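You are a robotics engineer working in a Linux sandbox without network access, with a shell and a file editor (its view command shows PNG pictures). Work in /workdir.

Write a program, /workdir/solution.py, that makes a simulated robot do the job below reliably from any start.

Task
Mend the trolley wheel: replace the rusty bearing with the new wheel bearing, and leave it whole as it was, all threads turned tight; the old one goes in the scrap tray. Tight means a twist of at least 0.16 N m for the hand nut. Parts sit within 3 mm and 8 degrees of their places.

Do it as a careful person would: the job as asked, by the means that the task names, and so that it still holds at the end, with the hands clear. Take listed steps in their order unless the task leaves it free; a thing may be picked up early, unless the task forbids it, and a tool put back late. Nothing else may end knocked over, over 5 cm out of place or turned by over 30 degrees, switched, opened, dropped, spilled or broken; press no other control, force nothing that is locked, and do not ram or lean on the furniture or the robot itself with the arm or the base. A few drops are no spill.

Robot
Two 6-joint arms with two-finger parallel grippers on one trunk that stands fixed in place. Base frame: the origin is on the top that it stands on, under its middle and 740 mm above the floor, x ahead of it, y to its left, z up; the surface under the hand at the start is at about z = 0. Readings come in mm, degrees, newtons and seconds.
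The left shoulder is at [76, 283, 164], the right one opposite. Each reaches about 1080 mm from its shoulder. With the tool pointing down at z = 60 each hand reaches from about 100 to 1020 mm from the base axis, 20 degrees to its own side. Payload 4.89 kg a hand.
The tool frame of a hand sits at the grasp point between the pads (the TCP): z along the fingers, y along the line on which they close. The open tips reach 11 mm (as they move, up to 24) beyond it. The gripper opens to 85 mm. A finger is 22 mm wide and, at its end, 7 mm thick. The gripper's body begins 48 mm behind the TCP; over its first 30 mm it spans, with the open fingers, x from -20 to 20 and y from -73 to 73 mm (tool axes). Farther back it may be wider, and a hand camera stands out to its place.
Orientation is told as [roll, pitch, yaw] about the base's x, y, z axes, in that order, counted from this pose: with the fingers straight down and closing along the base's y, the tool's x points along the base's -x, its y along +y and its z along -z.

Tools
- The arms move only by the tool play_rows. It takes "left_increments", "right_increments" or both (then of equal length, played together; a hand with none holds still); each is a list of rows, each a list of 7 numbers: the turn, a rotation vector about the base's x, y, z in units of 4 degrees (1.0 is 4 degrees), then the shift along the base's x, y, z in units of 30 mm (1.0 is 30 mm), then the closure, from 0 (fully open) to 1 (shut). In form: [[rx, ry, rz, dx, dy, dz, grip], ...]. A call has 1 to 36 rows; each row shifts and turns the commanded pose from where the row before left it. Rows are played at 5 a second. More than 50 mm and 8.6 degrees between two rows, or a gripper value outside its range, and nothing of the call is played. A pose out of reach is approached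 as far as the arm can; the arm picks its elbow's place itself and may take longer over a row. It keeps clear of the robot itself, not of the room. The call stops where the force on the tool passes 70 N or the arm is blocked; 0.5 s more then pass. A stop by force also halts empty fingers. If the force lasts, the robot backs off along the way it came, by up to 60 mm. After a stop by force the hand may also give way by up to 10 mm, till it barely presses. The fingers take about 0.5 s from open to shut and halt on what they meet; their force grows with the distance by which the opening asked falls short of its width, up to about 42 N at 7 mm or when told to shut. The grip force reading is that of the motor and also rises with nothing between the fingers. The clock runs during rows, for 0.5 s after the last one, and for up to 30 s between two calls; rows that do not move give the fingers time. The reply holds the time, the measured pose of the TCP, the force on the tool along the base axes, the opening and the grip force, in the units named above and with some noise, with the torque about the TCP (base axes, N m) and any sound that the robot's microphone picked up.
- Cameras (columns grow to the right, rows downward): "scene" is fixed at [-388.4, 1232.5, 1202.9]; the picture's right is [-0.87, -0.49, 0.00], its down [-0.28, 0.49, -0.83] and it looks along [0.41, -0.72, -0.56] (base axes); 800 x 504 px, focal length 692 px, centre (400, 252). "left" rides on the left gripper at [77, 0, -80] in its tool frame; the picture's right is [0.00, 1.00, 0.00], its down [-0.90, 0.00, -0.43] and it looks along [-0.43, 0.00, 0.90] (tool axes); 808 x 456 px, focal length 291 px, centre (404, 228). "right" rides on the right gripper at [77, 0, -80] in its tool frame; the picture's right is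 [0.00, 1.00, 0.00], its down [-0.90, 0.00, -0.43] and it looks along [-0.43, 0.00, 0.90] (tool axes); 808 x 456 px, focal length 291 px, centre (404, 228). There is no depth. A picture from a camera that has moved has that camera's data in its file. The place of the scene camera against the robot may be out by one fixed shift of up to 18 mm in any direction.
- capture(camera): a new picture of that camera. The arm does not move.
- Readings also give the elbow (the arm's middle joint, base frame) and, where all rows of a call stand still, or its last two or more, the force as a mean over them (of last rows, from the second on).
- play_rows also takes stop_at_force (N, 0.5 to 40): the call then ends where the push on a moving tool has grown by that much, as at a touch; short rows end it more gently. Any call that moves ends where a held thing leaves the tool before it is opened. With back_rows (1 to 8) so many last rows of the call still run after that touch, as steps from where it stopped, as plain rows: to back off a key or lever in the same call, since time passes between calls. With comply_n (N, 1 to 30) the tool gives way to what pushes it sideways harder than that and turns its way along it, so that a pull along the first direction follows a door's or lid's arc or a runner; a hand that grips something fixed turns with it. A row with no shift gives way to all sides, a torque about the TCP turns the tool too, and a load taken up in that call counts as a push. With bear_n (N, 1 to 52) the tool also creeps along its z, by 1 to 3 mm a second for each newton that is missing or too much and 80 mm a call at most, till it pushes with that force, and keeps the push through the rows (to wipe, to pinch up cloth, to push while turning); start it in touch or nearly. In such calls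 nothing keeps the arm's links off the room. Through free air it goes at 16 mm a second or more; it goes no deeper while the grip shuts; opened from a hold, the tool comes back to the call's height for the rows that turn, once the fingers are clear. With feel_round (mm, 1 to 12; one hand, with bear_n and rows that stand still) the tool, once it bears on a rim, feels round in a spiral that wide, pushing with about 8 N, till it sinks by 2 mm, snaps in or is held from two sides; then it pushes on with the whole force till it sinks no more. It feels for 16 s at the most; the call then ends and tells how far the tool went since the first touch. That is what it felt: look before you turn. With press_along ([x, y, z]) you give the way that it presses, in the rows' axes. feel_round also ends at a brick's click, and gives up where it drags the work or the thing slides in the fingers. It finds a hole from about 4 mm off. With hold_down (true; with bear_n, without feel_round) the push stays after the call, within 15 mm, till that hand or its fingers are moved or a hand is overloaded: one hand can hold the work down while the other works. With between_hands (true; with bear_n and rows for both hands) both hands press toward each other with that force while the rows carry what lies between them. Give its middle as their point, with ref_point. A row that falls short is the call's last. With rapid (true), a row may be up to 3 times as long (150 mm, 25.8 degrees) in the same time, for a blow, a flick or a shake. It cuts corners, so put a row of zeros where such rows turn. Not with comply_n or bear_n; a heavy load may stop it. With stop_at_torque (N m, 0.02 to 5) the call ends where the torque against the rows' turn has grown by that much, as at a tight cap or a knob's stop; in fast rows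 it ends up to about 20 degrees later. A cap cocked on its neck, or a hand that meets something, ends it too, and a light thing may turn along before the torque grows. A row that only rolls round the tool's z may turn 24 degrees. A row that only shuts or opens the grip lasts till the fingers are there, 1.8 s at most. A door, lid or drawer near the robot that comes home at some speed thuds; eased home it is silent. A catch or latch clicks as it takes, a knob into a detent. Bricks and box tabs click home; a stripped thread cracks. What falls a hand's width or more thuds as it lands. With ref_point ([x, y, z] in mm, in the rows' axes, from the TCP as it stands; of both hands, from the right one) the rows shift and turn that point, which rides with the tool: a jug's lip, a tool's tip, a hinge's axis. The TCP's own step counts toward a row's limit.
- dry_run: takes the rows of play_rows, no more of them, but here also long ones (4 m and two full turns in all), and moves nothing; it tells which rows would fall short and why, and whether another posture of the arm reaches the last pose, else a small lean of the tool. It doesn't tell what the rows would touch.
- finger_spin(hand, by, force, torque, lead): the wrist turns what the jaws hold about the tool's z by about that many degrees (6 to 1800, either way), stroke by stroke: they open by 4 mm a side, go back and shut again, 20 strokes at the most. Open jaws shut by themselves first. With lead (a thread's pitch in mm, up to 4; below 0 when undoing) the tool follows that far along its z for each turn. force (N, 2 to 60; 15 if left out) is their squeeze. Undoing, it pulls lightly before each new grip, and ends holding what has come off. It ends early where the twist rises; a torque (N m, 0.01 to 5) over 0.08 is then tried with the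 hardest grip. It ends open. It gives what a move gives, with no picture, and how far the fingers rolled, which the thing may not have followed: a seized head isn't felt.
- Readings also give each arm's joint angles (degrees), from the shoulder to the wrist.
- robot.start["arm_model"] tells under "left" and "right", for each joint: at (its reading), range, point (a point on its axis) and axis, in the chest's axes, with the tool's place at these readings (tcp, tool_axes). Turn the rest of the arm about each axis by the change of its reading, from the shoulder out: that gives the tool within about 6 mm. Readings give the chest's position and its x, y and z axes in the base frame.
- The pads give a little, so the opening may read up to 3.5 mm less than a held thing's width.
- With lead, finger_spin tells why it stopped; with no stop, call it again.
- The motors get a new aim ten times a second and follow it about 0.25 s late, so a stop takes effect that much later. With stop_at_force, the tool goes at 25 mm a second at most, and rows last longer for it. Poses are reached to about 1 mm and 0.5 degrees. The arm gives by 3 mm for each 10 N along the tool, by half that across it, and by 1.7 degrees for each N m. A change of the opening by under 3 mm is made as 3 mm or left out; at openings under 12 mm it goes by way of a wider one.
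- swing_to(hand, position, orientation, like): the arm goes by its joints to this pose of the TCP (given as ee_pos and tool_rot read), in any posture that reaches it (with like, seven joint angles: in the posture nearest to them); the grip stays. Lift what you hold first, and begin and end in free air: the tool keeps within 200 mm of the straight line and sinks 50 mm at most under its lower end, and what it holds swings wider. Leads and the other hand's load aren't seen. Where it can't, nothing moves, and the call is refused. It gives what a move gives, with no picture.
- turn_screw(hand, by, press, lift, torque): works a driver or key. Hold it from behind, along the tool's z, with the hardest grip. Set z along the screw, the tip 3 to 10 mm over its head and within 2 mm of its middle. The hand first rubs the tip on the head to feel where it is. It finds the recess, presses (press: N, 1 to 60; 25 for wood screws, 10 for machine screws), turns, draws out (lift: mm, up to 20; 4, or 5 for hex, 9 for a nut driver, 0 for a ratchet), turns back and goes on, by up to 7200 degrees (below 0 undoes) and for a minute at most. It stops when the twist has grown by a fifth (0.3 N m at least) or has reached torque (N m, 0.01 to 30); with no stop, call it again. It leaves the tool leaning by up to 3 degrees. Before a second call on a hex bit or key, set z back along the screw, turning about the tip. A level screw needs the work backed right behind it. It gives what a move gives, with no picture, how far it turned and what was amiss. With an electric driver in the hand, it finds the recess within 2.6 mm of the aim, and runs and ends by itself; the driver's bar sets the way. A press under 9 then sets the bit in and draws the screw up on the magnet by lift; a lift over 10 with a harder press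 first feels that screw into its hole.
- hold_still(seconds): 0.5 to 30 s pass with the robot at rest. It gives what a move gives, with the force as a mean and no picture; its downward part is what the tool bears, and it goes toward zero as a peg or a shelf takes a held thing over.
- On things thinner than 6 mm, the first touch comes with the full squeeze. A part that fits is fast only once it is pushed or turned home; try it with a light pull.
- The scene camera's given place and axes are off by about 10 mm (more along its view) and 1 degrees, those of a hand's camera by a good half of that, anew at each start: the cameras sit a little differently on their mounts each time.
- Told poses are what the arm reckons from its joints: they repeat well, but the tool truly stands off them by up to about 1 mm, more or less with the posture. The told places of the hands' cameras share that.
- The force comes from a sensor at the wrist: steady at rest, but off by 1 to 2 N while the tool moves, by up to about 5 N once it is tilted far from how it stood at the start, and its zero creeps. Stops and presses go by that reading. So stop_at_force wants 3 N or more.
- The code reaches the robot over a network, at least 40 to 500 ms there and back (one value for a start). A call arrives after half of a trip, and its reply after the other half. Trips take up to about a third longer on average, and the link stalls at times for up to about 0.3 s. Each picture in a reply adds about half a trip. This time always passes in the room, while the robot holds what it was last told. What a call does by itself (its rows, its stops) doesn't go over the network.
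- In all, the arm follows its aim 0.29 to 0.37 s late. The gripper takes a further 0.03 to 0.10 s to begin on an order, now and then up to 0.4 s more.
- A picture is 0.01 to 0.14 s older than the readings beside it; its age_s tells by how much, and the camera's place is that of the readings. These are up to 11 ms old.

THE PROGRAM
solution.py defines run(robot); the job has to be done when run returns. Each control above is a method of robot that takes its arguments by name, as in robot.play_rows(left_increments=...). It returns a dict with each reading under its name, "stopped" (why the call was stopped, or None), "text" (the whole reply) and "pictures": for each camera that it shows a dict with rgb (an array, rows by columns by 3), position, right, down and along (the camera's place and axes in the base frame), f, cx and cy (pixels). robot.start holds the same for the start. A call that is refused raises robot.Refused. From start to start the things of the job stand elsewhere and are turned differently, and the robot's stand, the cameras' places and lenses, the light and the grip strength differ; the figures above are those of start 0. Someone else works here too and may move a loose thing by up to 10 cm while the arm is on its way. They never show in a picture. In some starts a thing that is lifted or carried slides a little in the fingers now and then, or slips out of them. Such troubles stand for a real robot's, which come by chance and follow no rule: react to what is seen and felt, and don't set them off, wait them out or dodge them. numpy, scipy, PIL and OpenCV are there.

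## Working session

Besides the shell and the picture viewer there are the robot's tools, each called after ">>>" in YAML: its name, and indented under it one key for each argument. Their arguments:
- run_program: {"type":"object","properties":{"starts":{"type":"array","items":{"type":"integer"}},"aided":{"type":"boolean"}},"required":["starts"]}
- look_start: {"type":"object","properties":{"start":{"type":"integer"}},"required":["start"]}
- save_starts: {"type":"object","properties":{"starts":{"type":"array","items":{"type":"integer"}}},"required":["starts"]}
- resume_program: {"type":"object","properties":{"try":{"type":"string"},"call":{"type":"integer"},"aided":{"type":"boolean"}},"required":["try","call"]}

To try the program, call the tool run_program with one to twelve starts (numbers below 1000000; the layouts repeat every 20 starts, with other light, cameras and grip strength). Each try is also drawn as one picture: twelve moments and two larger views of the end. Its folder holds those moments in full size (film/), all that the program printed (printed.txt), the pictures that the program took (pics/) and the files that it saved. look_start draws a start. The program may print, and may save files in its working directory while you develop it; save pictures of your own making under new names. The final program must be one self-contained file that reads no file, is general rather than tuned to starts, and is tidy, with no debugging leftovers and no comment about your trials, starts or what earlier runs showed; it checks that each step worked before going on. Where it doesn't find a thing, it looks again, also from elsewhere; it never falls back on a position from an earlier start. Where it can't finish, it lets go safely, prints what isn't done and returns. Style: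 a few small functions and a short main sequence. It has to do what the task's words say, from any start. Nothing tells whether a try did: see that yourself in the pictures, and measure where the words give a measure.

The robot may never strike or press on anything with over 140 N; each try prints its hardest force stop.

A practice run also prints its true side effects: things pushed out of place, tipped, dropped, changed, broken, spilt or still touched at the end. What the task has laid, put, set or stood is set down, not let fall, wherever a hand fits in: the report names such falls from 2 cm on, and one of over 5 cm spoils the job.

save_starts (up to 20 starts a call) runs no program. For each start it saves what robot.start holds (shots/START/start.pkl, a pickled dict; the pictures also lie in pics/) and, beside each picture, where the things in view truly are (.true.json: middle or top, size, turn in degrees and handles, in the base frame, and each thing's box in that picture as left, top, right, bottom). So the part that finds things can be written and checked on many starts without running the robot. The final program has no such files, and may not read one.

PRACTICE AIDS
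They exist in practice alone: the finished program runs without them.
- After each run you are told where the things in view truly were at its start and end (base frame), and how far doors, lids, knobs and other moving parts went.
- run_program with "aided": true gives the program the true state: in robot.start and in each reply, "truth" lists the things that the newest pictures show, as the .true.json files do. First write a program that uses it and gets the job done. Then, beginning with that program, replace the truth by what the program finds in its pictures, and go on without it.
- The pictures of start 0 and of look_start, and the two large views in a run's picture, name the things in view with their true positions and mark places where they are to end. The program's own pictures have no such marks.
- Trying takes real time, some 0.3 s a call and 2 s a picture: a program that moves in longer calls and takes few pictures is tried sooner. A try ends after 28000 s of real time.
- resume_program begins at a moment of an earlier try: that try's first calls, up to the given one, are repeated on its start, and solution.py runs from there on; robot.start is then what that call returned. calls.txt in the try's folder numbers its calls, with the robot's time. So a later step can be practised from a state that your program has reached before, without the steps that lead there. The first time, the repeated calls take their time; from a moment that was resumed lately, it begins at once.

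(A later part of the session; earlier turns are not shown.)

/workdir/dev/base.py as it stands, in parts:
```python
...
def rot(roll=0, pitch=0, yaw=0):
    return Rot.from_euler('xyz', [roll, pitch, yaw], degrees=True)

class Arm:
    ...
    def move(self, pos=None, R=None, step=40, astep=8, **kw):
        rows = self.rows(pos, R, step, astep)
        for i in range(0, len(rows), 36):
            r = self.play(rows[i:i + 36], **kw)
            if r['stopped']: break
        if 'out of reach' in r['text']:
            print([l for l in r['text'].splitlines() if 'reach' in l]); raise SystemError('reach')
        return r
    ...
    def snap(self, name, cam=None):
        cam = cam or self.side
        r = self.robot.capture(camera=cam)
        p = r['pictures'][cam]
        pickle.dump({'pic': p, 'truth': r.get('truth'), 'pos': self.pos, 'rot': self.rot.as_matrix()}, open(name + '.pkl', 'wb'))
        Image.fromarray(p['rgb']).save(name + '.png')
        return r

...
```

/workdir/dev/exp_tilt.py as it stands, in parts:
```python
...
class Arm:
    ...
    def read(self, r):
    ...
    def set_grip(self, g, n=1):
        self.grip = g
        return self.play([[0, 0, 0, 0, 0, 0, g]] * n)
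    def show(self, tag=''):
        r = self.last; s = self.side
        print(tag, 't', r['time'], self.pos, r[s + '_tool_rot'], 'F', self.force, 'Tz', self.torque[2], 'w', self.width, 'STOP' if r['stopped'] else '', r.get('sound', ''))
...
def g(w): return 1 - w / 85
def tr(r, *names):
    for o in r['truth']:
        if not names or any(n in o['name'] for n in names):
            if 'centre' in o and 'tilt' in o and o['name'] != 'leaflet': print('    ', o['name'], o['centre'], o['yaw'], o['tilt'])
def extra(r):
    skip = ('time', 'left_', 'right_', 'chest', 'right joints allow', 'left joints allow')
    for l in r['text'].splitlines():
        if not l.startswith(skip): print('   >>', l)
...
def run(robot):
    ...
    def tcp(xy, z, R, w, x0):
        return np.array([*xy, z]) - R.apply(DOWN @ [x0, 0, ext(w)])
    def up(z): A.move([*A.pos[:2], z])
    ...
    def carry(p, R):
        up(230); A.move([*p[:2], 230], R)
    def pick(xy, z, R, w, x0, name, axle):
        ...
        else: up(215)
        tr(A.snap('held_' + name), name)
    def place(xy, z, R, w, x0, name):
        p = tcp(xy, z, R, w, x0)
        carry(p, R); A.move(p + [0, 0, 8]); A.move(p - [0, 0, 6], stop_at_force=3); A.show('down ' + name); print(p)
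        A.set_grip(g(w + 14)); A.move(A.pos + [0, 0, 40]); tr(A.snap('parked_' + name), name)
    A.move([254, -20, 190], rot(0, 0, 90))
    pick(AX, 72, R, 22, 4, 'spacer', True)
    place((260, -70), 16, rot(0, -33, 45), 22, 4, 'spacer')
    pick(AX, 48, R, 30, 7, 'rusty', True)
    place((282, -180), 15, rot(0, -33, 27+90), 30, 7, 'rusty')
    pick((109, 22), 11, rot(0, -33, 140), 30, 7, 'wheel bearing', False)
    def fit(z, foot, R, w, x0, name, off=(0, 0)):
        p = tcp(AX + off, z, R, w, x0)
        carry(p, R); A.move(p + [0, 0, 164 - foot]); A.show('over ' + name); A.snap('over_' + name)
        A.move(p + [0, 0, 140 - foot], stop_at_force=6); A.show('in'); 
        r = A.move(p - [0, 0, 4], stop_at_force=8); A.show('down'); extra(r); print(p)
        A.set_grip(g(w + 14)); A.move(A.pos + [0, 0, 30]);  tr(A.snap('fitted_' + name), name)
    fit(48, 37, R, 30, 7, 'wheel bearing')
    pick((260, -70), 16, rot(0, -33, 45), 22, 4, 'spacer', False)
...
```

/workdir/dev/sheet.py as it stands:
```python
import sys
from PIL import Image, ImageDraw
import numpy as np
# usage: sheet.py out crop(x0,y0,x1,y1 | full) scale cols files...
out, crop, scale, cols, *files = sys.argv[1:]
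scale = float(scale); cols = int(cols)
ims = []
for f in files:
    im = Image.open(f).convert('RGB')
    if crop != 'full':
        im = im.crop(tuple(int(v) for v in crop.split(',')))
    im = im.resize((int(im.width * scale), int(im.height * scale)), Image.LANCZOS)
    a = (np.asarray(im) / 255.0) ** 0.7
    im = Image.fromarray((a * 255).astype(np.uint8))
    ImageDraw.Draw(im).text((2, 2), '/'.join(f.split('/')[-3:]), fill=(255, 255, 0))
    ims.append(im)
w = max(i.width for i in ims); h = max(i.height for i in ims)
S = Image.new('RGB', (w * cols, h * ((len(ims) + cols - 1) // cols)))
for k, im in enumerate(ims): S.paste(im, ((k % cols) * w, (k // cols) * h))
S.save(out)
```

```bash
cd /workdir; d=$(ls -d runs/* | tail -1); cat $d/printed.txt | head -40; tail -2 $d/calls.txt; python3 -c "
import pickle,re,collections
r=pickle.load(open('$d/reach.pkl','rb'))
print(collections.Counter(m for t in r.values() for m in re.findall(r'row \d: ([^;]*);',t)))"
```

```text
tilt 0 yaw 0
 520  . . . . . . . . .
 440  . . . . . . . . .
 360  . . . . . . . . .
 280  . . . . . . . b b
 200  o . . . . . b b b
 120  o o . . . b b b b
  40  o o b b . b b b X
tilt 0 yaw 90
 520  . . . . . . . . .
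 440  . . . . . . . . .
 360  . . . . . . . . .
 280  . . . . . . . b b
 200  o . . . . . b b b
 120  o o . . . b b b b
  40  o o b b . b b b b
tilt -33 yaw -45
 520  . . . . . . . . .
 440  . . . . . . . . .
 360  o . . . . . . b b
 280  o o . . . . b b b
 200  o o o . . . b b X
 120  o o b b b . b b X
  40  o o b b b . . b b
tilt -33 yaw 0
 520  . . . . . . . . .
 440  . . . . . . . b b
 360  . . . . . . b b b
 280  o . . . . b b b b
 200  o . . . . b b X X
 120  o b b b . b b X X
  40  b b b b . . b b X
tilt -33 yaw 45
 520  . . . . . . . . .
 440  . . . . . . . . .
 360  . . . . . b b b b
 280  . . . . b b b b b
 200  o . . . b X X X b
 120  o b . . b X X X X
  40  b b b b b b X X X
568 222.8 s dry_run
569 223.2 s dry_run
Counter({"the arm would meet the robot's body": 132, 'the arm would meet the other arm': 39, "the arm can't take that pose from this posture": 24, 'joint 6 at its end (1 is at the shoulder)': 20, 'joint 3 at its end (1 is at the shoulder)': 2})
```

```bash
cd /workdir; cat dev/base.py > solution.py; cat >> solution.py <<'EOF'

def run(robot):
    A = Arm(robot, 'right'); L = Arm(robot, 'left')
    ax = np.array([o for o in robot.start['truth'] if o['name'] == 'hub cap'][0]['centre'][:2] + [0.])
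    L.move([330, 480, 620])
    A.move([*A.pos[:2], 420])
    A.move([350, -280, 420], rot(0, 25, 0)); A.snap('s0')
    A.move([300, 0, 420], rot(0, 25, 0)); A.snap('s1')
    for i, (d, p, y) in enumerate([((0, 0, 270), 0, 0), ((0, 0, 198), 0, 0), ((20, -110, 210), 0, 0), ((0, -30, 205), -33, 75), ((0, 0, 198), 0, 160), ((0, 0, 270), 0, 160)]):
        A.move(ax + d, rot(0, p, y)); A.snap('c%d' % i)
EOF
```

```text
(no output)
```

>>> run_program:
  starts: [0,1,2,3]
  aided: true

```text
start 0: the program ran to its end; ended at 29 s after 18 calls; force stops 0; side effects: none; picture: runs/010_start0/film.png
truly, at the start (base frame, mm): wheel bearing middle [109.0, 22.0, 10.0], turned 177.0 degrees; thread guard middle [254.0, 82.0, 113.0], turned -90.0 degrees; spoked wheel middle [254.0, 82.0, 72.0], turned -90.0 degrees; hand nut middle [254.0, 82.0, 135.0], turned -90.0 degrees; hub cap middle [254.0, 82.0, 156.0], turned -90.0 degrees; light switch rocker middle [636.0, 600.0, 453.0], turned to 7.0 degrees (shut -7.0, open 7.0); leaflet middle [497.0, 33.0, 133.0], turned -87.0 degrees
truly, at the end (base frame, mm): wheel bearing middle [109.0, 22.0, 10.0], turned 177.0 degrees; thread guard middle [254.0, 82.0, 113.0], turned -90.0 degrees; spoked wheel middle [254.0, 82.0, 72.0], turned -90.0 degrees; hand nut middle [254.0, 82.0, 135.0], turned -90.0 degrees; hub cap middle [254.0, 82.0, 156.0], turned -90.0 degrees; scrap tray top [282.0, -180.0, 4.0], turned 27.0 degrees; leaflet middle [497.0, 33.0, 133.0], turned -87.0 degrees; light switch rocker middle [636.0, 600.0, 453.0], turned to 7.0 degrees (shut -7.0, open 7.0); scrap tray middle [282.0, -180.0, 15.0], turned 27.0 degrees
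truly, parts that move: light switch rocker turns from -7 (shut) to 7 (open) degrees: 7 at the start, 7 to 7 on the way, 7 at the end

start 1: the program ran to its end; ended at 22 s after 18 calls; force stops 0; side effects: none; picture: runs/010_start1/film.png
truly, at the start (base frame, mm): wheel bearing middle [391.0, -49.0, 10.0], turned 136.0 degrees; wheel bearing middle [354.0, 82.0, 98.0], turned -90.0 degrees; thread guard middle [354.0, 82.0, 32.0], turned -90.0 degrees; thread guard middle [354.0, 82.0, 113.0], turned -90.0 degrees; spoked wheel middle [354.0, 82.0, 72.0], turned -90.0 degrees; axle collar middle [354.0, 82.0, 123.0], turned -90.0 degrees; hand nut middle [354.0, 82.0, 135.0], turned -90.0 degrees; hub cap middle [354.0, 82.0, 156.0], turned -90.0 degrees; scrap tray top [260.0, -102.0, 4.0], turned 37.0 degrees; leaflet middle [567.0, 0.0, 133.0], turned -83.0 degrees; light switch rocker middle [736.0, 600.0, 453.0], turned to 7.0 degrees (shut -7.0, open 7.0); scrap tray middle [260.0, -102.0, 15.0], turned 37.0 degrees
truly, at the end (base frame, mm): wheel bearing middle [391.0, -49.0, 10.0], turned 136.0 degrees; wheel bearing middle [354.0, 82.0, 98.0], turned -90.0 degrees; thread guard middle [354.0, 82.0, 32.0], turned -90.0 degrees; thread guard middle [354.0, 82.0, 113.0], turned -90.0 degrees; spoked wheel middle [354.0, 82.0, 72.0], turned -90.0 degrees; axle collar middle [354.0, 82.0, 123.0], turned -90.0 degrees; hand nut middle [354.0, 82.0, 135.0], turned -90.0 degrees; hub cap middle [354.0, 82.0, 156.0], turned -90.0 degrees; scrap tray top [260.0, -102.0, 4.0], turned 37.0 degrees; leaflet middle [567.0, 0.0, 133.0], turned -83.0 degrees; scrap tray middle [260.0, -102.0, 15.0], turned 37.0 degrees
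truly, parts that move: light switch rocker turns from -7 (shut) to 7 (open) degrees: 7 at the start, 7 to 7 on the way, 7 at the end

start 2: the program ran to its end; ended at 21 s after 18 calls; force stops 0; side effects: none; picture: runs/010_start2/film.png
truly, at the start (base frame, mm): wheel bearing middle [243.0, -84.0, 10.0], turned 74.0 degrees; thread guard middle [204.0, 32.0, 113.0], turned -90.0 degrees; spoked wheel middle [204.0, 32.0, 72.0], turned -90.0 degrees; hand nut middle [204.0, 32.0, 135.0], turned -90.0 degrees; hub cap middle [204.0, 32.0, 156.0], turned -90.0 degrees; leaflet middle [459.0, 124.0, 133.0], turned -93.0 degrees
truly, at the end (base frame, mm): wheel bearing middle [243.0, -84.0, 10.0], turned 74.0 degrees; thread guard middle [204.0, 32.0, 113.0], turned -90.0 degrees; spoked wheel middle [204.0, 32.0, 72.0], turned -90.0 degrees; hand nut middle [204.0, 32.0, 135.0], turned -90.0 degrees; hub cap middle [204.0, 32.0, 156.0], turned -90.0 degrees; scrap tray top [162.0, -270.0, 4.0], turned 132.0 degrees; leaflet middle [459.0, 124.0, 133.0], turned -93.0 degrees; scrap tray middle [162.0, -270.0, 15.0], turned 132.0 degrees

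start 3: the program ran to its end; ended at 24 s after 18 calls; force stops 0; side effects: none; picture: runs/010_start3/film.png
truly, at the start (base frame, mm): thread guard middle [254.0, 82.0, 113.0], turned -90.0 degrees; spoked wheel middle [254.0, 82.0, 72.0], turned -90.0 degrees; axle collar middle [254.0, 82.0, 123.0], turned -90.0 degrees; hand nut middle [254.0, 82.0, 135.0], turned -90.0 degrees; hub cap middle [254.0, 82.0, 156.0], turned -90.0 degrees; scrap tray top [279.0, -91.0, 4.0], turned -142.0 degrees; leaflet middle [520.0, 115.0, 133.0], turned -90.0 degrees; scrap tray middle [279.0, -91.0, 15.0], turned -142.0 degrees
truly, at the end (base frame, mm): wheel bearing middle [28.0, -131.0, 10.0], turned -33.0 degrees; thread guard middle [254.0, 82.0, 113.0], turned -90.0 degrees; spoked wheel middle [254.0, 82.0, 72.0], turned -90.0 degrees; hand nut middle [254.0, 82.0, 135.0], turned -90.0 degrees; hub cap middle [254.0, 82.0, 156.0], turned -90.0 degrees; scrap tray top [279.0, -91.0, 4.0], turned -142.0 degrees; scrap tray middle [279.0, -91.0, 15.0], turned -142.0 degrees; leaflet middle [520.0, 115.0, 133.0], turned -90.0 degrees
```

>>> run_program:
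  starts: [4,5,6,7,8,9,10,11]
  aided: true

```text
start 4: the program ran to its end; ended at 21 s after 18 calls; force stops 0; side effects: none; picture: runs/011_start4/film.png
truly, at the start (base frame, mm): wheel bearing middle [115.0, -27.0, 10.0], turned -17.0 degrees; thread guard middle [204.0, 82.0, 113.0], turned -90.0 degrees; spoked wheel middle [204.0, 82.0, 72.0], turned -90.0 degrees; hand nut middle [204.0, 82.0, 135.0], turned -90.0 degrees; hub cap middle [204.0, 82.0, 156.0], turned -90.0 degrees; scrap tray top [156.0, -151.0, 4.0], turned 78.0 degrees; leaflet middle [459.0, 51.0, 133.0], turned -88.0 degrees
truly, at the end (base frame, mm): wheel bearing middle [115.0, -27.0, 10.0], turned -17.0 degrees; thread guard middle [204.0, 82.0, 113.0], turned -90.0 degrees; spoked wheel middle [204.0, 82.0, 72.0], turned -90.0 degrees; hand nut middle [204.0, 82.0, 135.0], turned -90.0 degrees; hub cap middle [204.0, 82.0, 156.0], turned -90.0 degrees; scrap tray top [156.0, -151.0, 4.0], turned 78.0 degrees; leaflet middle [459.0, 51.0, 133.0], turned -88.0 degrees; scrap tray middle [156.0, -151.0, 15.0], turned 78.0 degrees

start 5: the program ran to its end; ended at 22 s after 18 calls; force stops 0; side effects: none; picture: runs/011_start5/film.png
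truly, at the start (base frame, mm): wheel bearing middle [186.0, -180.0, 10.0], turned 53.0 degrees; thread guard middle [304.0, 82.0, 113.0], turned -90.0 degrees; spoked wheel middle [304.0, 82.0, 72.0], turned -90.0 degrees; axle collar middle [304.0, 82.0, 123.0], turned -90.0 degrees; hand nut middle [304.0, 82.0, 135.0], turned -90.0 degrees; hub cap middle [304.0, 82.0, 156.0], turned -90.0 degrees; scrap tray top [456.0, -131.0, 4.0], turned -3.0 degrees; leaflet middle [552.0, 147.0, 133.0], turned -90.0 degrees; scrap tray middle [456.0, -131.0, 15.0], turned -3.0 degrees
truly, at the end (base frame, mm): wheel bearing middle [186.0, -180.0, 10.0], turned 53.0 degrees; thread guard middle [304.0, 82.0, 113.0], turned -90.0 degrees; spoked wheel middle [304.0, 82.0, 72.0], turned -90.0 degrees; axle collar middle [304.0, 82.0, 123.0], turned -90.0 degrees; hand nut middle [304.0, 82.0, 135.0], turned -90.0 degrees; hub cap middle [304.0, 82.0, 156.0], turned -90.0 degrees; scrap tray top [456.0, -131.0, 4.0], turned -3.0 degrees; leaflet middle [552.0, 147.0, 133.0], turned -90.0 degrees; scrap tray middle [456.0, -131.0, 15.0], turned -3.0 degrees

start 6: the program ran to its end; ended at 21 s after 18 calls; force stops 0; side effects: none; picture: runs/011_start6/film.png
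truly, at the start (base frame, mm): thread guard middle [254.0, -18.0, 32.0], turned -90.0 degrees; thread guard middle [254.0, -18.0, 113.0], turned -90.0 degrees; spoked wheel middle [254.0, -18.0, 72.0], turned -90.0 degrees; axle collar middle [254.0, -18.0, 123.0], turned -90.0 degrees; hand nut middle [254.0, -18.0, 135.0], turned -90.0 degrees; hub cap middle [254.0, -18.0, 156.0], turned -90.0 degrees; scrap tray top [366.0, -302.0, 4.0], turned -84.0 degrees; leaflet middle [460.0, 37.0, 133.0], turned -96.0 degrees; scrap tray middle [366.0, -302.0, 15.0], turned -84.0 degrees
truly, at the end (base frame, mm): wheel bearing middle [51.0, -163.0, 10.0], turned -113.0 degrees; thread guard middle [254.0, -18.0, 113.0], turned -90.0 degrees; spoked wheel middle [254.0, -18.0, 72.0], turned -90.0 degrees; hand nut middle [254.0, -18.0, 135.0], turned -90.0 degrees; hub cap middle [254.0, -18.0, 156.0], turned -90.0 degrees; leaflet middle [460.0, 37.0, 133.0], turned -96.0 degrees; light switch rocker middle [635.0, 500.0, 453.0], turned to 7.0 degrees (shut -7.0, open 7.0); scrap tray middle [366.0, -302.0, 15.0], turned -84.0 degrees
truly, parts that move: light switch rocker turns from -7 (shut) to 7 (open) degrees: 7 at the start, 7 to 7 on the way, 7 at the end

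start 7: the program ran to its end; ended at 27 s after 18 calls; force stops 0; side effects: none; picture: runs/011_start7/film.png
truly, at the start (base frame, mm): wheel bearing middle [18.0, -91.0, 10.0], turned 9.0 degrees; wheel bearing middle [254.0, 82.0, 98.0], turned -90.0 degrees; thread guard middle [254.0, 82.0, 32.0], turned -90.0 degrees; thread guard middle [254.0, 82.0, 113.0], turned -90.0 degrees; spoked wheel middle [254.0, 82.0, 72.0], turned -90.0 degrees; axle collar middle [254.0, 82.0, 123.0], turned -90.0 degrees; hand nut middle [254.0, 82.0, 135.0], turned -90.0 degrees; hub cap middle [254.0, 82.0, 156.0], turned -90.0 degrees; leaflet middle [486.0, 99.0, 133.0], turned -96.0 degrees; light switch rocker middle [636.0, 600.0, 453.0], turned to 7.0 degrees (shut -7.0, open 7.0)
truly, at the end (base frame, mm): wheel bearing middle [18.0, -91.0, 10.0], turned 9.0 degrees; wheel bearing middle [254.0, 82.0, 98.0], turned -90.0 degrees; thread guard middle [254.0, 82.0, 32.0], turned -90.0 degrees; thread guard middle [254.0, 82.0, 113.0], turned -90.0 degrees; spoked wheel middle [254.0, 82.0, 72.0], turned -90.0 degrees; axle collar middle [254.0, 82.0, 123.0], turned -90.0 degrees; hand nut middle [254.0, 82.0, 135.0], turned -90.0 degrees; hub cap middle [254.0, 82.0, 156.0], turned -90.0 degrees; scrap tray top [251.0, -193.0, 4.0], turned -95.0 degrees; leaflet middle [486.0, 99.0, 133.0], turned -96.0 degrees; light switch rocker middle [636.0, 600.0, 453.0], turned to 7.0 degrees (shut -7.0, open 7.0); scrap tray middle [251.0, -193.0, 15.0], turned -95.0 degrees
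truly, parts that move: light switch rocker turns from -7 (shut) to 7 (open) degrees: 7 at the start, 7 to 7 on the way, 7 at the end

start 8: the program ran to its end; ended at 25 s after 18 calls; force stops 0; side effects: none; picture: runs/011_start8/film.png
truly, at the start (base frame, mm): wheel bearing middle [434.0, -50.0, 10.0], turned 2.0 degrees; thread guard middle [354.0, 82.0, 32.0], turned -90.0 degrees; thread guard middle [354.0, 82.0, 113.0], turned -90.0 degrees; spoked wheel middle [354.0, 82.0, 72.0], turned -90.0 degrees; axle collar middle [354.0, 82.0, 123.0], turned -90.0 degrees; hand nut middle [354.0, 82.0, 135.0], turned -90.0 degrees; hub cap middle [354.0, 82.0, 156.0], turned -90.0 degrees; scrap tray top [207.0, -197.0, 4.0], turned -179.0 degrees; leaflet middle [589.0, -1.0, 133.0], turned -94.0 degrees
truly, at the end (base frame, mm): wheel bearing middle [434.0, -50.0, 10.0], turned 2.0 degrees; thread guard middle [354.0, 82.0, 32.0], turned -90.0 degrees; thread guard middle [354.0, 82.0, 113.0], turned -90.0 degrees; spoked wheel middle [354.0, 82.0, 72.0], turned -90.0 degrees; axle collar middle [354.0, 82.0, 123.0], turned -90.0 degrees; hand nut middle [354.0, 82.0, 135.0], turned -90.0 degrees; hub cap middle [354.0, 82.0, 156.0], turned -90.0 degrees; scrap tray top [207.0, -197.0, 4.0], turned -179.0 degrees; leaflet middle [589.0, -1.0, 133.0], turned -94.0 degrees; scrap tray middle [207.0, -197.0, 15.0], turned -179.0 degrees

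start 9: the program ran to its end; ended at 25 s after 18 calls; force stops 0; side effects: none; picture: runs/011_start9/film.png
truly, at the start (base frame, mm): wheel bearing middle [290.0, -70.0, 10.0], turned 148.0 degrees; thread guard middle [354.0, 82.0, 32.0], turned -90.0 degrees; thread guard middle [354.0, 82.0, 113.0], turned -90.0 degrees; spoked wheel middle [354.0, 82.0, 72.0], turned -90.0 degrees; axle collar middle [354.0, 82.0, 123.0], turned -90.0 degrees; hand nut middle [354.0, 82.0, 135.0], turned -90.0 degrees; hub cap middle [354.0, 82.0, 156.0], turned -90.0 degrees; scrap tray top [427.0, -229.0, 4.0], turned -84.0 degrees; leaflet middle [600.0, 82.0, 133.0], turned -89.0 degrees; scrap tray middle [427.0, -229.0, 15.0], turned -84.0 degrees
truly, at the end (base frame, mm): wheel bearing middle [290.0, -70.0, 10.0], turned 148.0 degrees; thread guard middle [354.0, 82.0, 32.0], turned -90.0 degrees; thread guard middle [354.0, 82.0, 113.0], turned -90.0 degrees; spoked wheel middle [354.0, 82.0, 72.0], turned -90.0 degrees; axle collar middle [354.0, 82.0, 123.0], turned -90.0 degrees; hand nut middle [354.0, 82.0, 135.0], turned -90.0 degrees; hub cap middle [354.0, 82.0, 156.0], turned -90.0 degrees; scrap tray top [427.0, -229.0, 4.0], turned -84.0 degrees; leaflet middle [600.0, 82.0, 133.0], turned -89.0 degrees; scrap tray middle [427.0, -229.0, 15.0], turned -84.0 degrees

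start 10: the program ran to its end; ended at 25 s after 18 calls; force stops 0; side effects: none; picture: runs/011_start10/film.png
truly, at the start (base frame, mm): wheel bearing middle [341.0, 115.0, 10.0], turned -78.0 degrees; thread guard middle [254.0, 82.0, 113.0], turned -90.0 degrees; spoked wheel middle [254.0, 82.0, 72.0], turned -90.0 degrees; axle collar middle [254.0, 82.0, 123.0], turned -90.0 degrees; hand nut middle [254.0, 82.0, 135.0], turned -90.0 degrees; hub cap middle [254.0, 82.0, 156.0], turned -90.0 degrees; leaflet middle [480.0, 48.0, 133.0], turned -91.0 degrees
truly, at the end (base frame, mm): wheel bearing middle [341.0, 115.0, 10.0], turned -78.0 degrees; thread guard middle [254.0, 82.0, 113.0], turned -90.0 degrees; spoked wheel middle [254.0, 82.0, 72.0], turned -90.0 degrees; hand nut middle [254.0, 82.0, 135.0], turned -90.0 degrees; hub cap middle [254.0, 82.0, 156.0], turned -90.0 degrees; scrap tray top [198.0, -177.0, 4.0], turned -78.0 degrees; leaflet middle [480.0, 48.0, 133.0], turned -91.0 degrees; scrap tray middle [198.0, -177.0, 15.0], turned -78.0 degrees

start 11: the program ran to its end; ended at 25 s after 18 calls; force stops 0; side effects: none; picture: runs/011_start11/film.png
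truly, at the start (base frame, mm): wheel bearing middle [173.0, -121.0, 10.0], turned -65.0 degrees; thread guard middle [354.0, 32.0, 113.0], turned -90.0 degrees; spoked wheel middle [354.0, 32.0, 72.0], turned -90.0 degrees; axle collar middle [354.0, 32.0, 123.0], turned -90.0 degrees; hand nut middle [354.0, 32.0, 135.0], turned -90.0 degrees; hub cap middle [354.0, 32.0, 156.0], turned -90.0 degrees; scrap tray top [513.0, -163.0, 4.0], turned -96.0 degrees; leaflet middle [595.0, 140.0, 133.0], turned -89.0 degrees; scrap tray middle [513.0, -163.0, 15.0], turned -96.0 degrees
truly, at the end (base frame, mm): wheel bearing middle [173.0, -121.0, 10.0], turned -65.0 degrees; thread guard middle [354.0, 32.0, 113.0], turned -90.0 degrees; spoked wheel middle [354.0, 32.0, 72.0], turned -90.0 degrees; hand nut middle [354.0, 32.0, 135.0], turned -90.0 degrees; hub cap middle [354.0, 32.0, 156.0], turned -90.0 degrees; scrap tray top [513.0, -163.0, 4.0], turned -96.0 degrees; leaflet middle [595.0, 140.0, 133.0], turned -89.0 degrees; scrap tray middle [513.0, -163.0, 15.0], turned -96.0 degrees
```

>>> run_program:
  starts: [12,13,14,15,16,17,18,19]
  aided: true

```text
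start 12: the program ran to its end; ended at 23 s after 18 calls; force stops 0; side effects: none; picture: runs/012_start12/film.png
truly, at the start (base frame, mm): thread guard middle [254.0, -18.0, 32.0], turned -90.0 degrees; thread guard middle [254.0, -18.0, 113.0], turned -90.0 degrees; spoked wheel middle [254.0, -18.0, 72.0], turned -90.0 degrees; axle collar middle [254.0, -18.0, 123.0], turned -90.0 degrees; hand nut middle [254.0, -18.0, 135.0], turned -90.0 degrees; hub cap middle [254.0, -18.0, 156.0], turned -90.0 degrees; scrap tray top [284.0, -273.0, 4.0], turned -93.0 degrees; leaflet middle [472.0, 43.0, 133.0], turned -98.0 degrees
truly, at the end (base frame, mm): wheel bearing middle [138.0, -2.0, 10.0], turned 123.0 degrees; thread guard middle [254.0, -18.0, 113.0], turned -90.0 degrees; spoked wheel middle [254.0, -18.0, 72.0], turned -90.0 degrees; hand nut middle [254.0, -18.0, 135.0], turned -90.0 degrees; hub cap middle [254.0, -18.0, 156.0], turned -90.0 degrees; scrap tray top [284.0, -273.0, 4.0], turned -93.0 degrees; leaflet middle [472.0, 43.0, 133.0], turned -98.0 degrees; scrap tray middle [284.0, -273.0, 15.0], turned -93.0 degrees

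start 13: the program ran to its end; ended at 22 s after 18 calls; force stops 0; side effects: none; picture: runs/012_start13/film.png
truly, at the start (base frame, mm): wheel bearing middle [221.0, -72.0, 10.0], turned -79.0 degrees; wheel bearing middle [254.0, 82.0, 98.0], turned -90.0 degrees; thread guard middle [254.0, 82.0, 32.0], turned -90.0 degrees; thread guard middle [254.0, 82.0, 113.0], turned -90.0 degrees; spoked wheel middle [254.0, 82.0, 72.0], turned -90.0 degrees; axle collar middle [254.0, 82.0, 123.0], turned -90.0 degrees; hand nut middle [254.0, 82.0, 135.0], turned -90.0 degrees; hub cap middle [254.0, 82.0, 156.0], turned -90.0 degrees; leaflet middle [493.0, 22.0, 133.0], turned -91.0 degrees
truly, at the end (base frame, mm): wheel bearing middle [221.0, -72.0, 10.0], turned -79.0 degrees; thread guard middle [254.0, 82.0, 113.0], turned -90.0 degrees; spoked wheel middle [254.0, 82.0, 72.0], turned -90.0 degrees; hand nut middle [254.0, 82.0, 135.0], turned -90.0 degrees; hub cap middle [254.0, 82.0, 156.0], turned -90.0 degrees; scrap tray top [275.0, -279.0, 4.0], turned -173.0 degrees; leaflet middle [493.0, 22.0, 133.0], turned -91.0 degrees; scrap tray middle [275.0, -279.0, 15.0], turned -173.0 degrees

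start 14: the program ran to its end; ended at 23 s after 18 calls; force stops 0; side effects: none; picture: runs/012_start14/film.png
truly, at the start (base frame, mm): thread guard middle [254.0, 82.0, 113.0], turned -90.0 degrees; spoked wheel middle [254.0, 82.0, 72.0], turned -90.0 degrees; axle collar middle [254.0, 82.0, 123.0], turned -90.0 degrees; hand nut middle [254.0, 82.0, 135.0], turned -90.0 degrees; hub cap middle [254.0, 82.0, 156.0], turned -90.0 degrees; scrap tray top [205.0, -115.0, 4.0], turned 93.0 degrees; leaflet middle [489.0, 151.0, 133.0], turned -87.0 degrees
truly, at the end (base frame, mm): wheel bearing middle [68.0, -113.0, 10.0], turned 27.0 degrees; thread guard middle [254.0, 82.0, 113.0], turned -90.0 degrees; spoked wheel middle [254.0, 82.0, 72.0], turned -90.0 degrees; hand nut middle [254.0, 82.0, 135.0], turned -90.0 degrees; hub cap middle [254.0, 82.0, 156.0], turned -90.0 degrees; scrap tray top [205.0, -115.0, 4.0], turned 93.0 degrees; leaflet middle [489.0, 151.0, 133.0], turned -87.0 degrees; scrap tray middle [205.0, -115.0, 15.0], turned 93.0 degrees

start 15: the program ran to its end; ended at 22 s after 18 calls; force stops 0; side effects: none; picture: runs/012_start15/film.png
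truly, at the start (base frame, mm): wheel bearing middle [170.0, -233.0, 10.0], turned -105.0 degrees; thread guard middle [254.0, 32.0, 113.0], turned -90.0 degrees; spoked wheel middle [254.0, 32.0, 72.0], turned -90.0 degrees; hand nut middle [254.0, 32.0, 135.0], turned -90.0 degrees; hub cap middle [254.0, 32.0, 156.0], turned -90.0 degrees; scrap tray top [144.0, -109.0, 4.0], turned -155.0 degrees; leaflet middle [443.0, 151.0, 133.0], turned -88.0 degrees
truly, at the end (base frame, mm): wheel bearing middle [170.0, -233.0, 10.0], turned -105.0 degrees; thread guard middle [254.0, 32.0, 113.0], turned -90.0 degrees; spoked wheel middle [254.0, 32.0, 72.0], turned -90.0 degrees; hand nut middle [254.0, 32.0, 135.0], turned -90.0 degrees; hub cap middle [254.0, 32.0, 156.0], turned -90.0 degrees; scrap tray top [144.0, -109.0, 4.0], turned -155.0 degrees; leaflet middle [443.0, 151.0, 133.0], turned -88.0 degrees; scrap tray middle [144.0, -109.0, 15.0], turned -155.0 degrees

start 16: the program ran to its end; ended at 26 s after 18 calls; force stops 0; side effects: none; picture: runs/012_start16/film.png
truly, at the start (base frame, mm): wheel bearing middle [199.0, -224.0, 10.0], turned 131.0 degrees; wheel bearing middle [304.0, -18.0, 98.0], turned -90.0 degrees; thread guard middle [304.0, -18.0, 32.0], turned -90.0 degrees; thread guard middle [304.0, -18.0, 113.0], turned -90.0 degrees; spoked wheel middle [304.0, -18.0, 72.0], turned -90.0 degrees; axle collar middle [304.0, -18.0, 123.0], turned -90.0 degrees; hand nut middle [304.0, -18.0, 135.0], turned -90.0 degrees; hub cap middle [304.0, -18.0, 156.0], turned -90.0 degrees; rusty bearing middle [304.0, -18.0, 47.0], turned -90.0 degrees; scrap tray top [452.0, -261.0, 4.0], turned -114.0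 degrees; leaflet middle [539.0, 71.0, 133.0], turned -85.0 degrees
truly, at the end (base frame, mm): wheel bearing middle [199.0, -224.0, 10.0], turned 131.0 degrees; wheel bearing middle [304.0, -18.0, 98.0], turned -90.0 degrees; thread guard middle [304.0, -18.0, 32.0], turned -90.0 degrees; thread guard middle [304.0, -18.0, 113.0], turned -90.0 degrees; spoked wheel middle [304.0, -18.0, 72.0], turned -90.0 degrees; axle collar middle [304.0, -18.0, 123.0], turned -90.0 degrees; hand nut middle [304.0, -18.0, 135.0], turned -90.0 degrees; hub cap middle [304.0, -18.0, 156.0], turned -90.0 degrees; rusty bearing middle [304.0, -18.0, 47.0], turned -90.0 degrees; scrap tray top [452.0, -261.0, 4.0], turned -114.0 degrees; leaflet middle [539.0, 71.0, 133.0], turned -85.0 degrees; scrap tray middle [452.0, -261.0, 15.0], turned -114.0 degrees; light switch rocker middle [685.0, 500.0, 453.0], turned to 7.0 degrees (shut -7.0, open 7.0)
truly, parts that move: light switch rocker turns from -7 (shut) to 7 (open) degrees: 7 at the start, 7 to 7 on the way, 7 at the end

start 17: the program ran to its end; ended at 23 s after 18 calls; force stops 0; side effects: none; picture: runs/012_start17/film.png
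truly, at the start (base frame, mm): thread guard middle [254.0, 82.0, 113.0], turned -90.0 degrees; spoked wheel middle [254.0, 82.0, 72.0], turned -90.0 degrees; hand nut middle [254.0, 82.0, 135.0], turned -90.0 degrees; hub cap middle [254.0, 82.0, 156.0], turned -90.0 degrees; scrap tray top [314.0, -66.0, 4.0], turned -166.0 degrees; leaflet middle [507.0, 144.0, 133.0], turned -92.0 degrees; scrap tray middle [314.0, -66.0, 15.0], turned -166.0 degrees
truly, at the end (base frame, mm): wheel bearing middle [193.0, -183.0, 10.0], turned 153.0 degrees; thread guard middle [254.0, 82.0, 113.0], turned -90.0 degrees; spoked wheel middle [254.0, 82.0, 72.0], turned -90.0 degrees; hand nut middle [254.0, 82.0, 135.0], turned -90.0 degrees; hub cap middle [254.0, 82.0, 156.0], turned -90.0 degrees; scrap tray top [314.0, -66.0, 4.0], turned -166.0 degrees; scrap tray middle [314.0, -66.0, 15.0], turned -166.0 degrees; leaflet middle [507.0, 144.0, 133.0], turned -92.0 degrees

start 18: the program ran to its end; ended at 25 s after 18 calls; force stops 0; side effects: none; picture: runs/012_start18/film.png
truly, at the start (base frame, mm): wheel bearing middle [299.0, -266.0, 10.0], turned -143.0 degrees; wheel bearing middle [354.0, -18.0, 98.0], turned -90.0 degrees; thread guard middle [354.0, -18.0, 32.0], turned -90.0 degrees; thread guard middle [354.0, -18.0, 113.0], turned -90.0 degrees; spoked wheel middle [354.0, -18.0, 72.0], turned -90.0 degrees; axle collar middle [354.0, -18.0, 123.0], turned -90.0 degrees; hand nut middle [354.0, -18.0, 135.0], turned -90.0 degrees; hub cap middle [354.0, -18.0, 156.0], turned -90.0 degrees; rusty bearing middle [354.0, -18.0, 47.0], turned -90.0 degrees; scrap tray top [414.0, -298.0, 4.0], turned -115.0 degrees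; leaflet middle [582.0, 61.0, 133.0], turned -80.0 degrees; scrap tray middle [414.0, -298.0, 15.0], turned -115.0 degrees
truly, at the end (base frame, mm): wheel bearing middle [299.0, -266.0, 10.0], turned -143.0 degrees; wheel bearing middle [354.0, -18.0, 98.0], turned -90.0 degrees; thread guard middle [354.0, -18.0, 32.0], turned -90.0 degrees; thread guard middle [354.0, -18.0, 113.0], turned -90.0 degrees; spoked wheel middle [354.0, -18.0, 72.0], turned -90.0 degrees; axle collar middle [354.0, -18.0, 123.0], turned -90.0 degrees; hand nut middle [354.0, -18.0, 135.0], turned -90.0 degrees; hub cap middle [354.0, -18.0, 156.0], turned -90.0 degrees; rusty bearing middle [354.0, -18.0, 47.0], turned -90.0 degrees; scrap tray top [414.0, -298.0, 4.0], turned -115.0 degrees; leaflet middle [582.0, 61.0, 133.0], turned -80.0 degrees; scrap tray middle [414.0, -298.0, 15.0], turned -115.0 degrees; light switch rocker middle [735.0, 500.0, 453.0], turned to 7.0 degrees (shut -7.0, open 7.0)
truly, parts that move: light switch rocker turns from -7 (shut) to 7 (open) degrees: 7 at the start, 7 to 7 on the way, 7 at the end

start 19: the program ran to its end; ended at 22 s after 18 calls; force stops 0; side effects: none; picture: runs/012_start19/film.png
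truly, at the start (base frame, mm): wheel bearing middle [266.0, -93.0, 10.0], turned -15.0 degrees; wheel bearing middle [254.0, 82.0, 98.0], turned -90.0 degrees; thread guard middle [254.0, 82.0, 32.0], turned -90.0 degrees; thread guard middle [254.0, 82.0, 113.0], turned -90.0 degrees; spoked wheel middle [254.0, 82.0, 72.0], turned -90.0 degrees; axle collar middle [254.0, 82.0, 123.0], turned -90.0 degrees; hand nut middle [254.0, 82.0, 135.0], turned -90.0 degrees; hub cap middle [254.0, 82.0, 156.0], turned -90.0 degrees; scrap tray top [202.0, -227.0, 4.0], turned -76.0 degrees; leaflet middle [489.0, 31.0, 133.0], turned -89.0 degrees
truly, at the end (base frame, mm): wheel bearing middle [266.0, -93.0, 10.0], turned -15.0 degrees; wheel bearing middle [254.0, 82.0, 98.0], turned -90.0 degrees; thread guard middle [254.0, 82.0, 32.0], turned -90.0 degrees; thread guard middle [254.0, 82.0, 113.0], turned -90.0 degrees; spoked wheel middle [254.0, 82.0, 72.0], turned -90.0 degrees; axle collar middle [254.0, 82.0, 123.0], turned -90.0 degrees; hand nut middle [254.0, 82.0, 135.0], turned -90.0 degrees; hub cap middle [254.0, 82.0, 156.0], turned -90.0 degrees; scrap tray top [202.0, -227.0, 4.0], turned -76.0 degrees; leaflet middle [489.0, 31.0, 133.0], turned -89.0 degrees; light switch rocker middle [636.0, 600.0, 453.0], turned to 7.0 degrees (shut -7.0, open 7.0); scrap tray middle [202.0, -227.0, 15.0], turned -76.0 degrees
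truly, parts that move: light switch rocker turns from -7 (shut) to 7 (open) degrees: 7 at the start, 7 to 7 on the way, 7 at the end
```

```bash
cd /workdir; mkdir -p data; for i in $(seq 0 19); do ln -sfn $(ls -d $PWD/runs/01[0-2]_start$i) data/sv$i; done; python3 dev/sheet.py /tmp/a.png full 0.5 4 $(for i in $(seq 0 19); do echo data/sv$i/s0.png; done)
```

```text
(no output)
```

View /tmp/a.png

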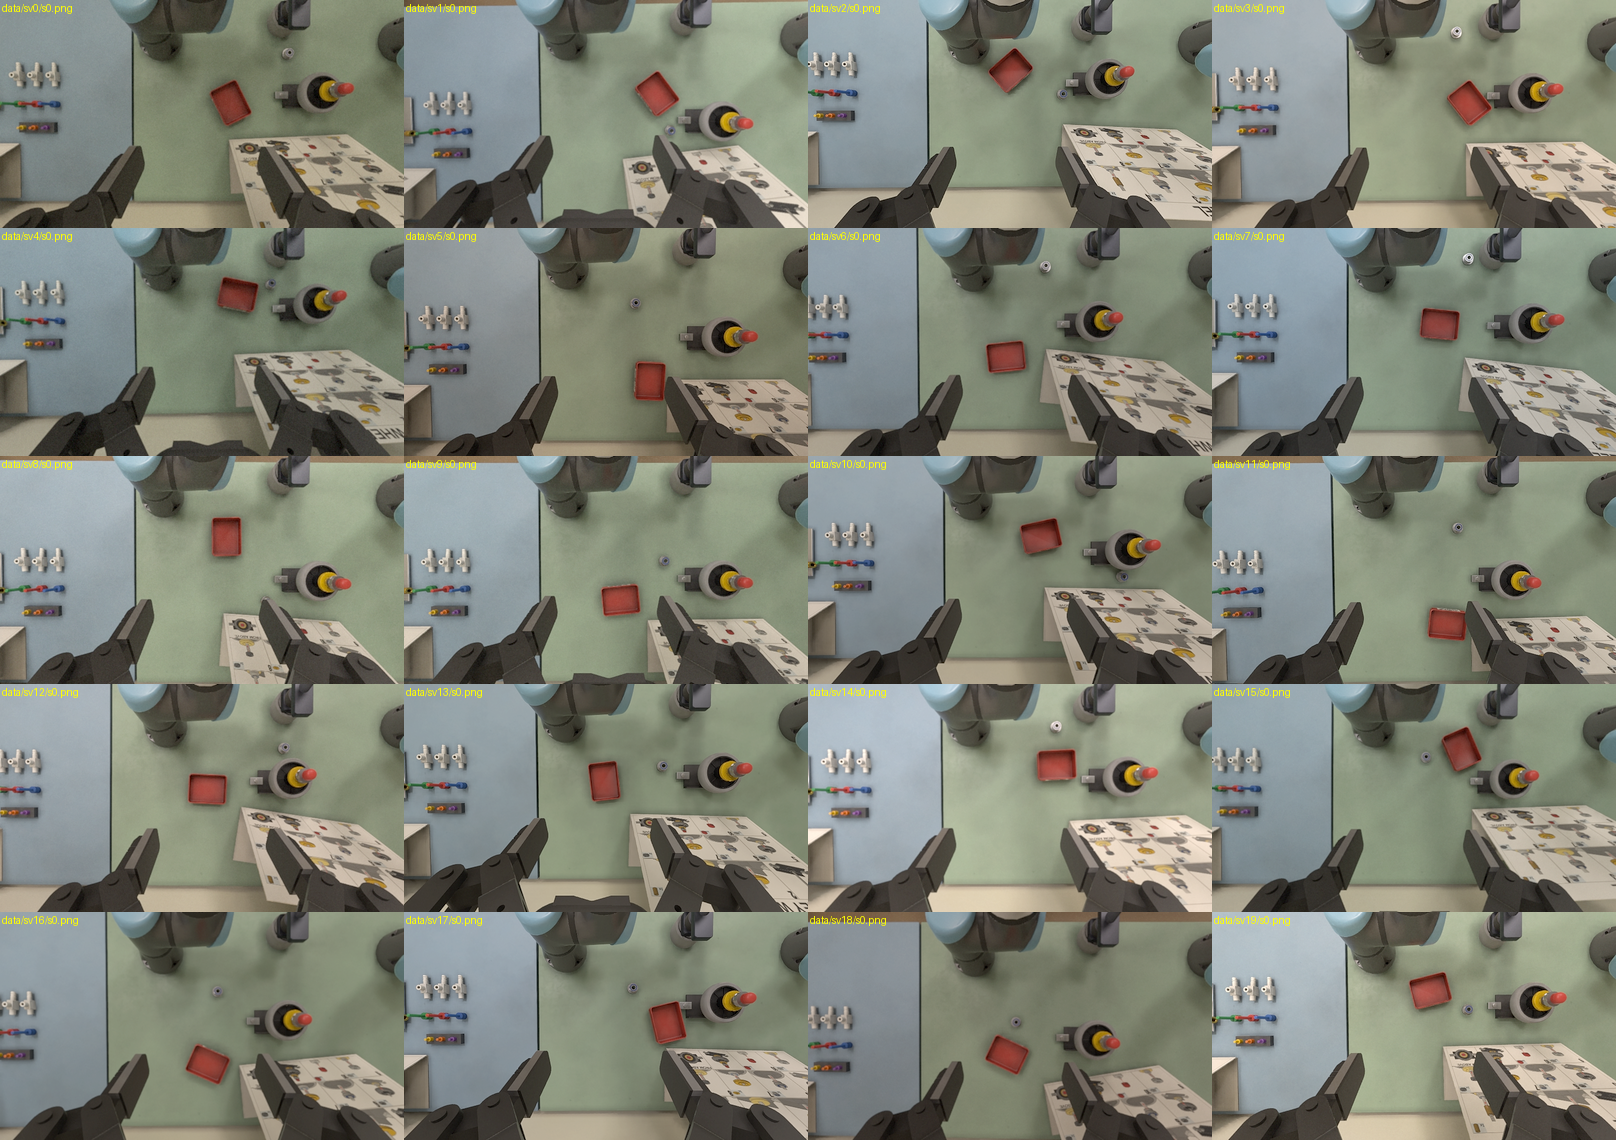

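```bash
cd /workdir; cp solution.py dev/exp_survey.py; cp dev/exp_tilt.py solution.py; python3 - <<'EOF'
s=open('solution.py').read()
s=s.replace("(260, -70), 16, rot(0, -33, 45)","(440, -270), 16, rot(0, -33, 90)")
s=s.replace("rot(0, -33, 27+90)","rot(0, -33, -63)")
s=s.replace("    pick((109, 22), 11, rot(0, -33, 140)","    up(230); A.move([300, -50, 230], rot(0, -33, 40))\n    pick((109, 22), 11, rot(0, -33, 140)")
s+='''
    V = rot(0, 0, 0)
    pick((300, -349.5), 46, V, 44, 0, 'spoked', False)
    up(255)
    p = tcp(AX, 91, V, 44, 0)
    A.move([*p[:2], 255], V); A.move(p + [0, 0, 164 - 45]); A.snap('over_wheel')
    r = A.move(p - [0, 0, 4], stop_at_force=8); A.show('down'); extra(r); print(p)
    A.set_grip(g(58)); A.move(A.pos + [0, 0, 70]);  tr(A.snap('fitted_wheel'), 'wheel')
    pick((341, -40), 1.5, V, 56, 0, 'guard', False)
    fit(108.5, 107, V, 56, 0, 'guard', (2.0, 0))
    pick((130, -90), 1.5, V, 26, 0, 'collar', False)
    fit(119.5, 118, V, 26, 0, 'collar', (0, 2.5))
    pick((180, -40), 2, V, 40, 0, 'nut', False)
    p = tcp(AX, 130, V, 40, 0)
    carry(p, V); A.move(p + [0, 0, 164 - 128]); A.show('over nut')
    r = A.move(p, stop_at_force=5); A.show('down'); tr(A.snap('nut_on'), 'nut')
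'''
open('solution.py','w').write(s)
EOF
```

```text
(no output)
```

>>> resume_program:
  try: "006_start0"
  call: 120
  aided: true

```text
start 0: the program ran to its end; ended at 549 s after 142 calls; force stops 0; side effects: axle nut is still touched; picture: runs/013_start0/film.png
truly, at the start (base frame, mm): wheel bearing middle [109.0, 22.0, 10.0], turned 177.0 degrees; thread guard middle [254.0, 82.0, 113.0], turned -90.0 degrees; spoked wheel middle [254.0, 82.0, 72.0], turned -90.0 degrees; hand nut middle [254.0, 82.0, 135.0], turned -90.0 degrees; hub cap middle [254.0, 82.0, 156.0], turned -90.0 degrees; light switch rocker middle [636.0, 600.0, 453.0], turned to 7.0 degrees (shut -7.0, open 7.0); leaflet middle [497.0, 33.0, 133.0], turned -87.0 degrees
truly, at the end (base frame, mm): wheel bearing middle [254.0, 82.0, 47.0], turned 127.0 degrees; thread guard middle [254.0, 82.0, 32.0], turned -90.0 degrees; thread guard middle [254.0, 82.0, 113.0], turned -93.0 degrees; spacer tube middle [254.0, 82.0, 72.0], turned -90.0 degrees; spoked wheel middle [254.0, 82.0, 72.0], turned -90.0 degrees; axle collar middle [301.0, 340.0, 5.0], turned -131.0 degrees; hand nut middle [254.0, 82.0, 146.0], turned -47.0 degrees; hub cap middle [139.0, 121.0, 10.0], turned -90.0 degrees; rusty bearing middle [282.0, -180.0, 14.0], turned 117.0 degrees; scrap tray top [283.0, -179.0, 4.0], turned 27.0 degrees; leaflet middle [497.0, 33.0, 133.0], turned -87.0 degrees; scrap tray middle [283.0, -179.0, 15.0], turned 27.0 degrees; light switch rocker middle [636.0, 600.0, 453.0], turned to 7.0 degrees (shut -7.0, open 7.0)
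truly, parts that move: light switch rocker turns from -7 (shut) to 7 (open) degrees: 7 at the start, 7 to 7 on the way, 7 at the end
wheel [300.0, -349.0, 174.0] -90.0 0
down t 470.8 [254.4  82.1 113.1] [-0.1, -0.1, -0.3] F [ 0.5  0.  -2.3] Tz 0.01 w 44.0 STOP 
   >> stopped in row 4 (right hand): the force on the tool changed by as much as was asked; the commanded pose now lies on the row's line, as far along as the tool got
[254.          82.         113.08175742]
     wheel bearing [254.0, 82.0, 47.0] 127.0 0
     wheel bearing [254.0, 82.0, 98.0] -90.0 180
     spoked wheel [254.0, 82.0, 72.0] -90.0 0
at guard t 482.2 [341.  -39.6  21.2] [-0.1, 0.0, 0.2] F [-0.1 -0.1  0.1] Tz 0.01 w 70.4  
closed t 484.4 [341.1 -39.5  21.3] [-0.1, 0.0, 0.2] F [0.6 0.  0.5] Tz 0.01 w 56.1  
     thread guard [254.0, 82.0, 32.0] -90.0 180
     thread guard [341.0, -40.0, 199.0] -90.0 0
over guard t 492.7 [256.5  82.1 186. ] [-0.1, 0.0, -0.3] F [0.2 0.4 0.1] Tz 0.02 w 56.1  
in t 495.2 [255.9  81.9 176. ] [-0.1, 0.0, -0.3] F [-0.8  0.2  0.4] Tz 0.0 w 56.1 STOP 
down t 496.6 [255.5  82.1 175.4] [-0.1, 0.0, -0.2] F [-1.6 -0.2 -0.3] Tz 0.01 w 56.1 STOP 
   >> stopped in row 1 (right hand): the force on the tool changed by as much as was asked; the commanded pose now lies on the row's line, as far along as the tool got
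[256.          82.         128.41502622]
     thread guard [254.0, 82.0, 32.0] -90.0 180
     thread guard [254.0, 82.0, 113.0] -93.0 0
at collar t 508.6 [130.  -89.8  26.3] [0.0, 0.3, 0.3] F [0.  0.2 0.3] Tz 0.01 w 40.0  
closed t 510.8 [130.  -89.8  26.5] [0.0, 0.3, 0.3] F [0.1 0.1 0.7] Tz 0.0 w 26.0  
     axle collar [130.0, -90.0, 193.0] -90.0 0
over collar t 519.5 [254.   84.7 190.3] [0.0, -0.1, 0.2] F [ 0.4  0.2 -0.3] Tz 0.01 w 26.0  
in t 521.9 [254.5  84.5 182. ] [0.0, -0.1, 0.2] F [ 0.2 -0.1  1.5] Tz 0.01 w 26.0 STOP 
down t 523.3 [254.5  84.6 182. ] [0.0, -0.1, 0.2] F [0.6 0.3 1.2] Tz 0.01 w 26.0 STOP 
   >> stopped in row 1 (right hand): the force on the tool changed by as much as was asked; the commanded pose now lies on the row's line, as far along as the tool got
[254.          84.5        143.50877125]
     axle collar [301.0, 340.0, 5.0] -131.0 0
at nut t 534.9 [180.4 -40.2  24. ] [0.1, -0.1, -0.2] F [0.  0.4 0.4] Tz 0.01 w 53.9  
closed t 537.2 [180.4 -40.3  24.1] [0.2, -0.1, -0.2] F [0.  0.2 0.5] Tz 0.01 w 38.7  
     hand nut [180.0, -39.0, 199.0] -47.0 0
over nut t 545.4 [254.   81.7 189.2] [-0.2, 0.0, 0.2] F [ 0.7  0.1 -1.4] Tz 0.02 w 38.7  
down t 547.8 [254.4  81.9 162.3] [-0.2, 0.0, 0.2] F [0.4 0.2 0.6] Tz 0.01 w 38.7 STOP 
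     hand nut [254.0, 82.0, 146.0] -47.0 0
```

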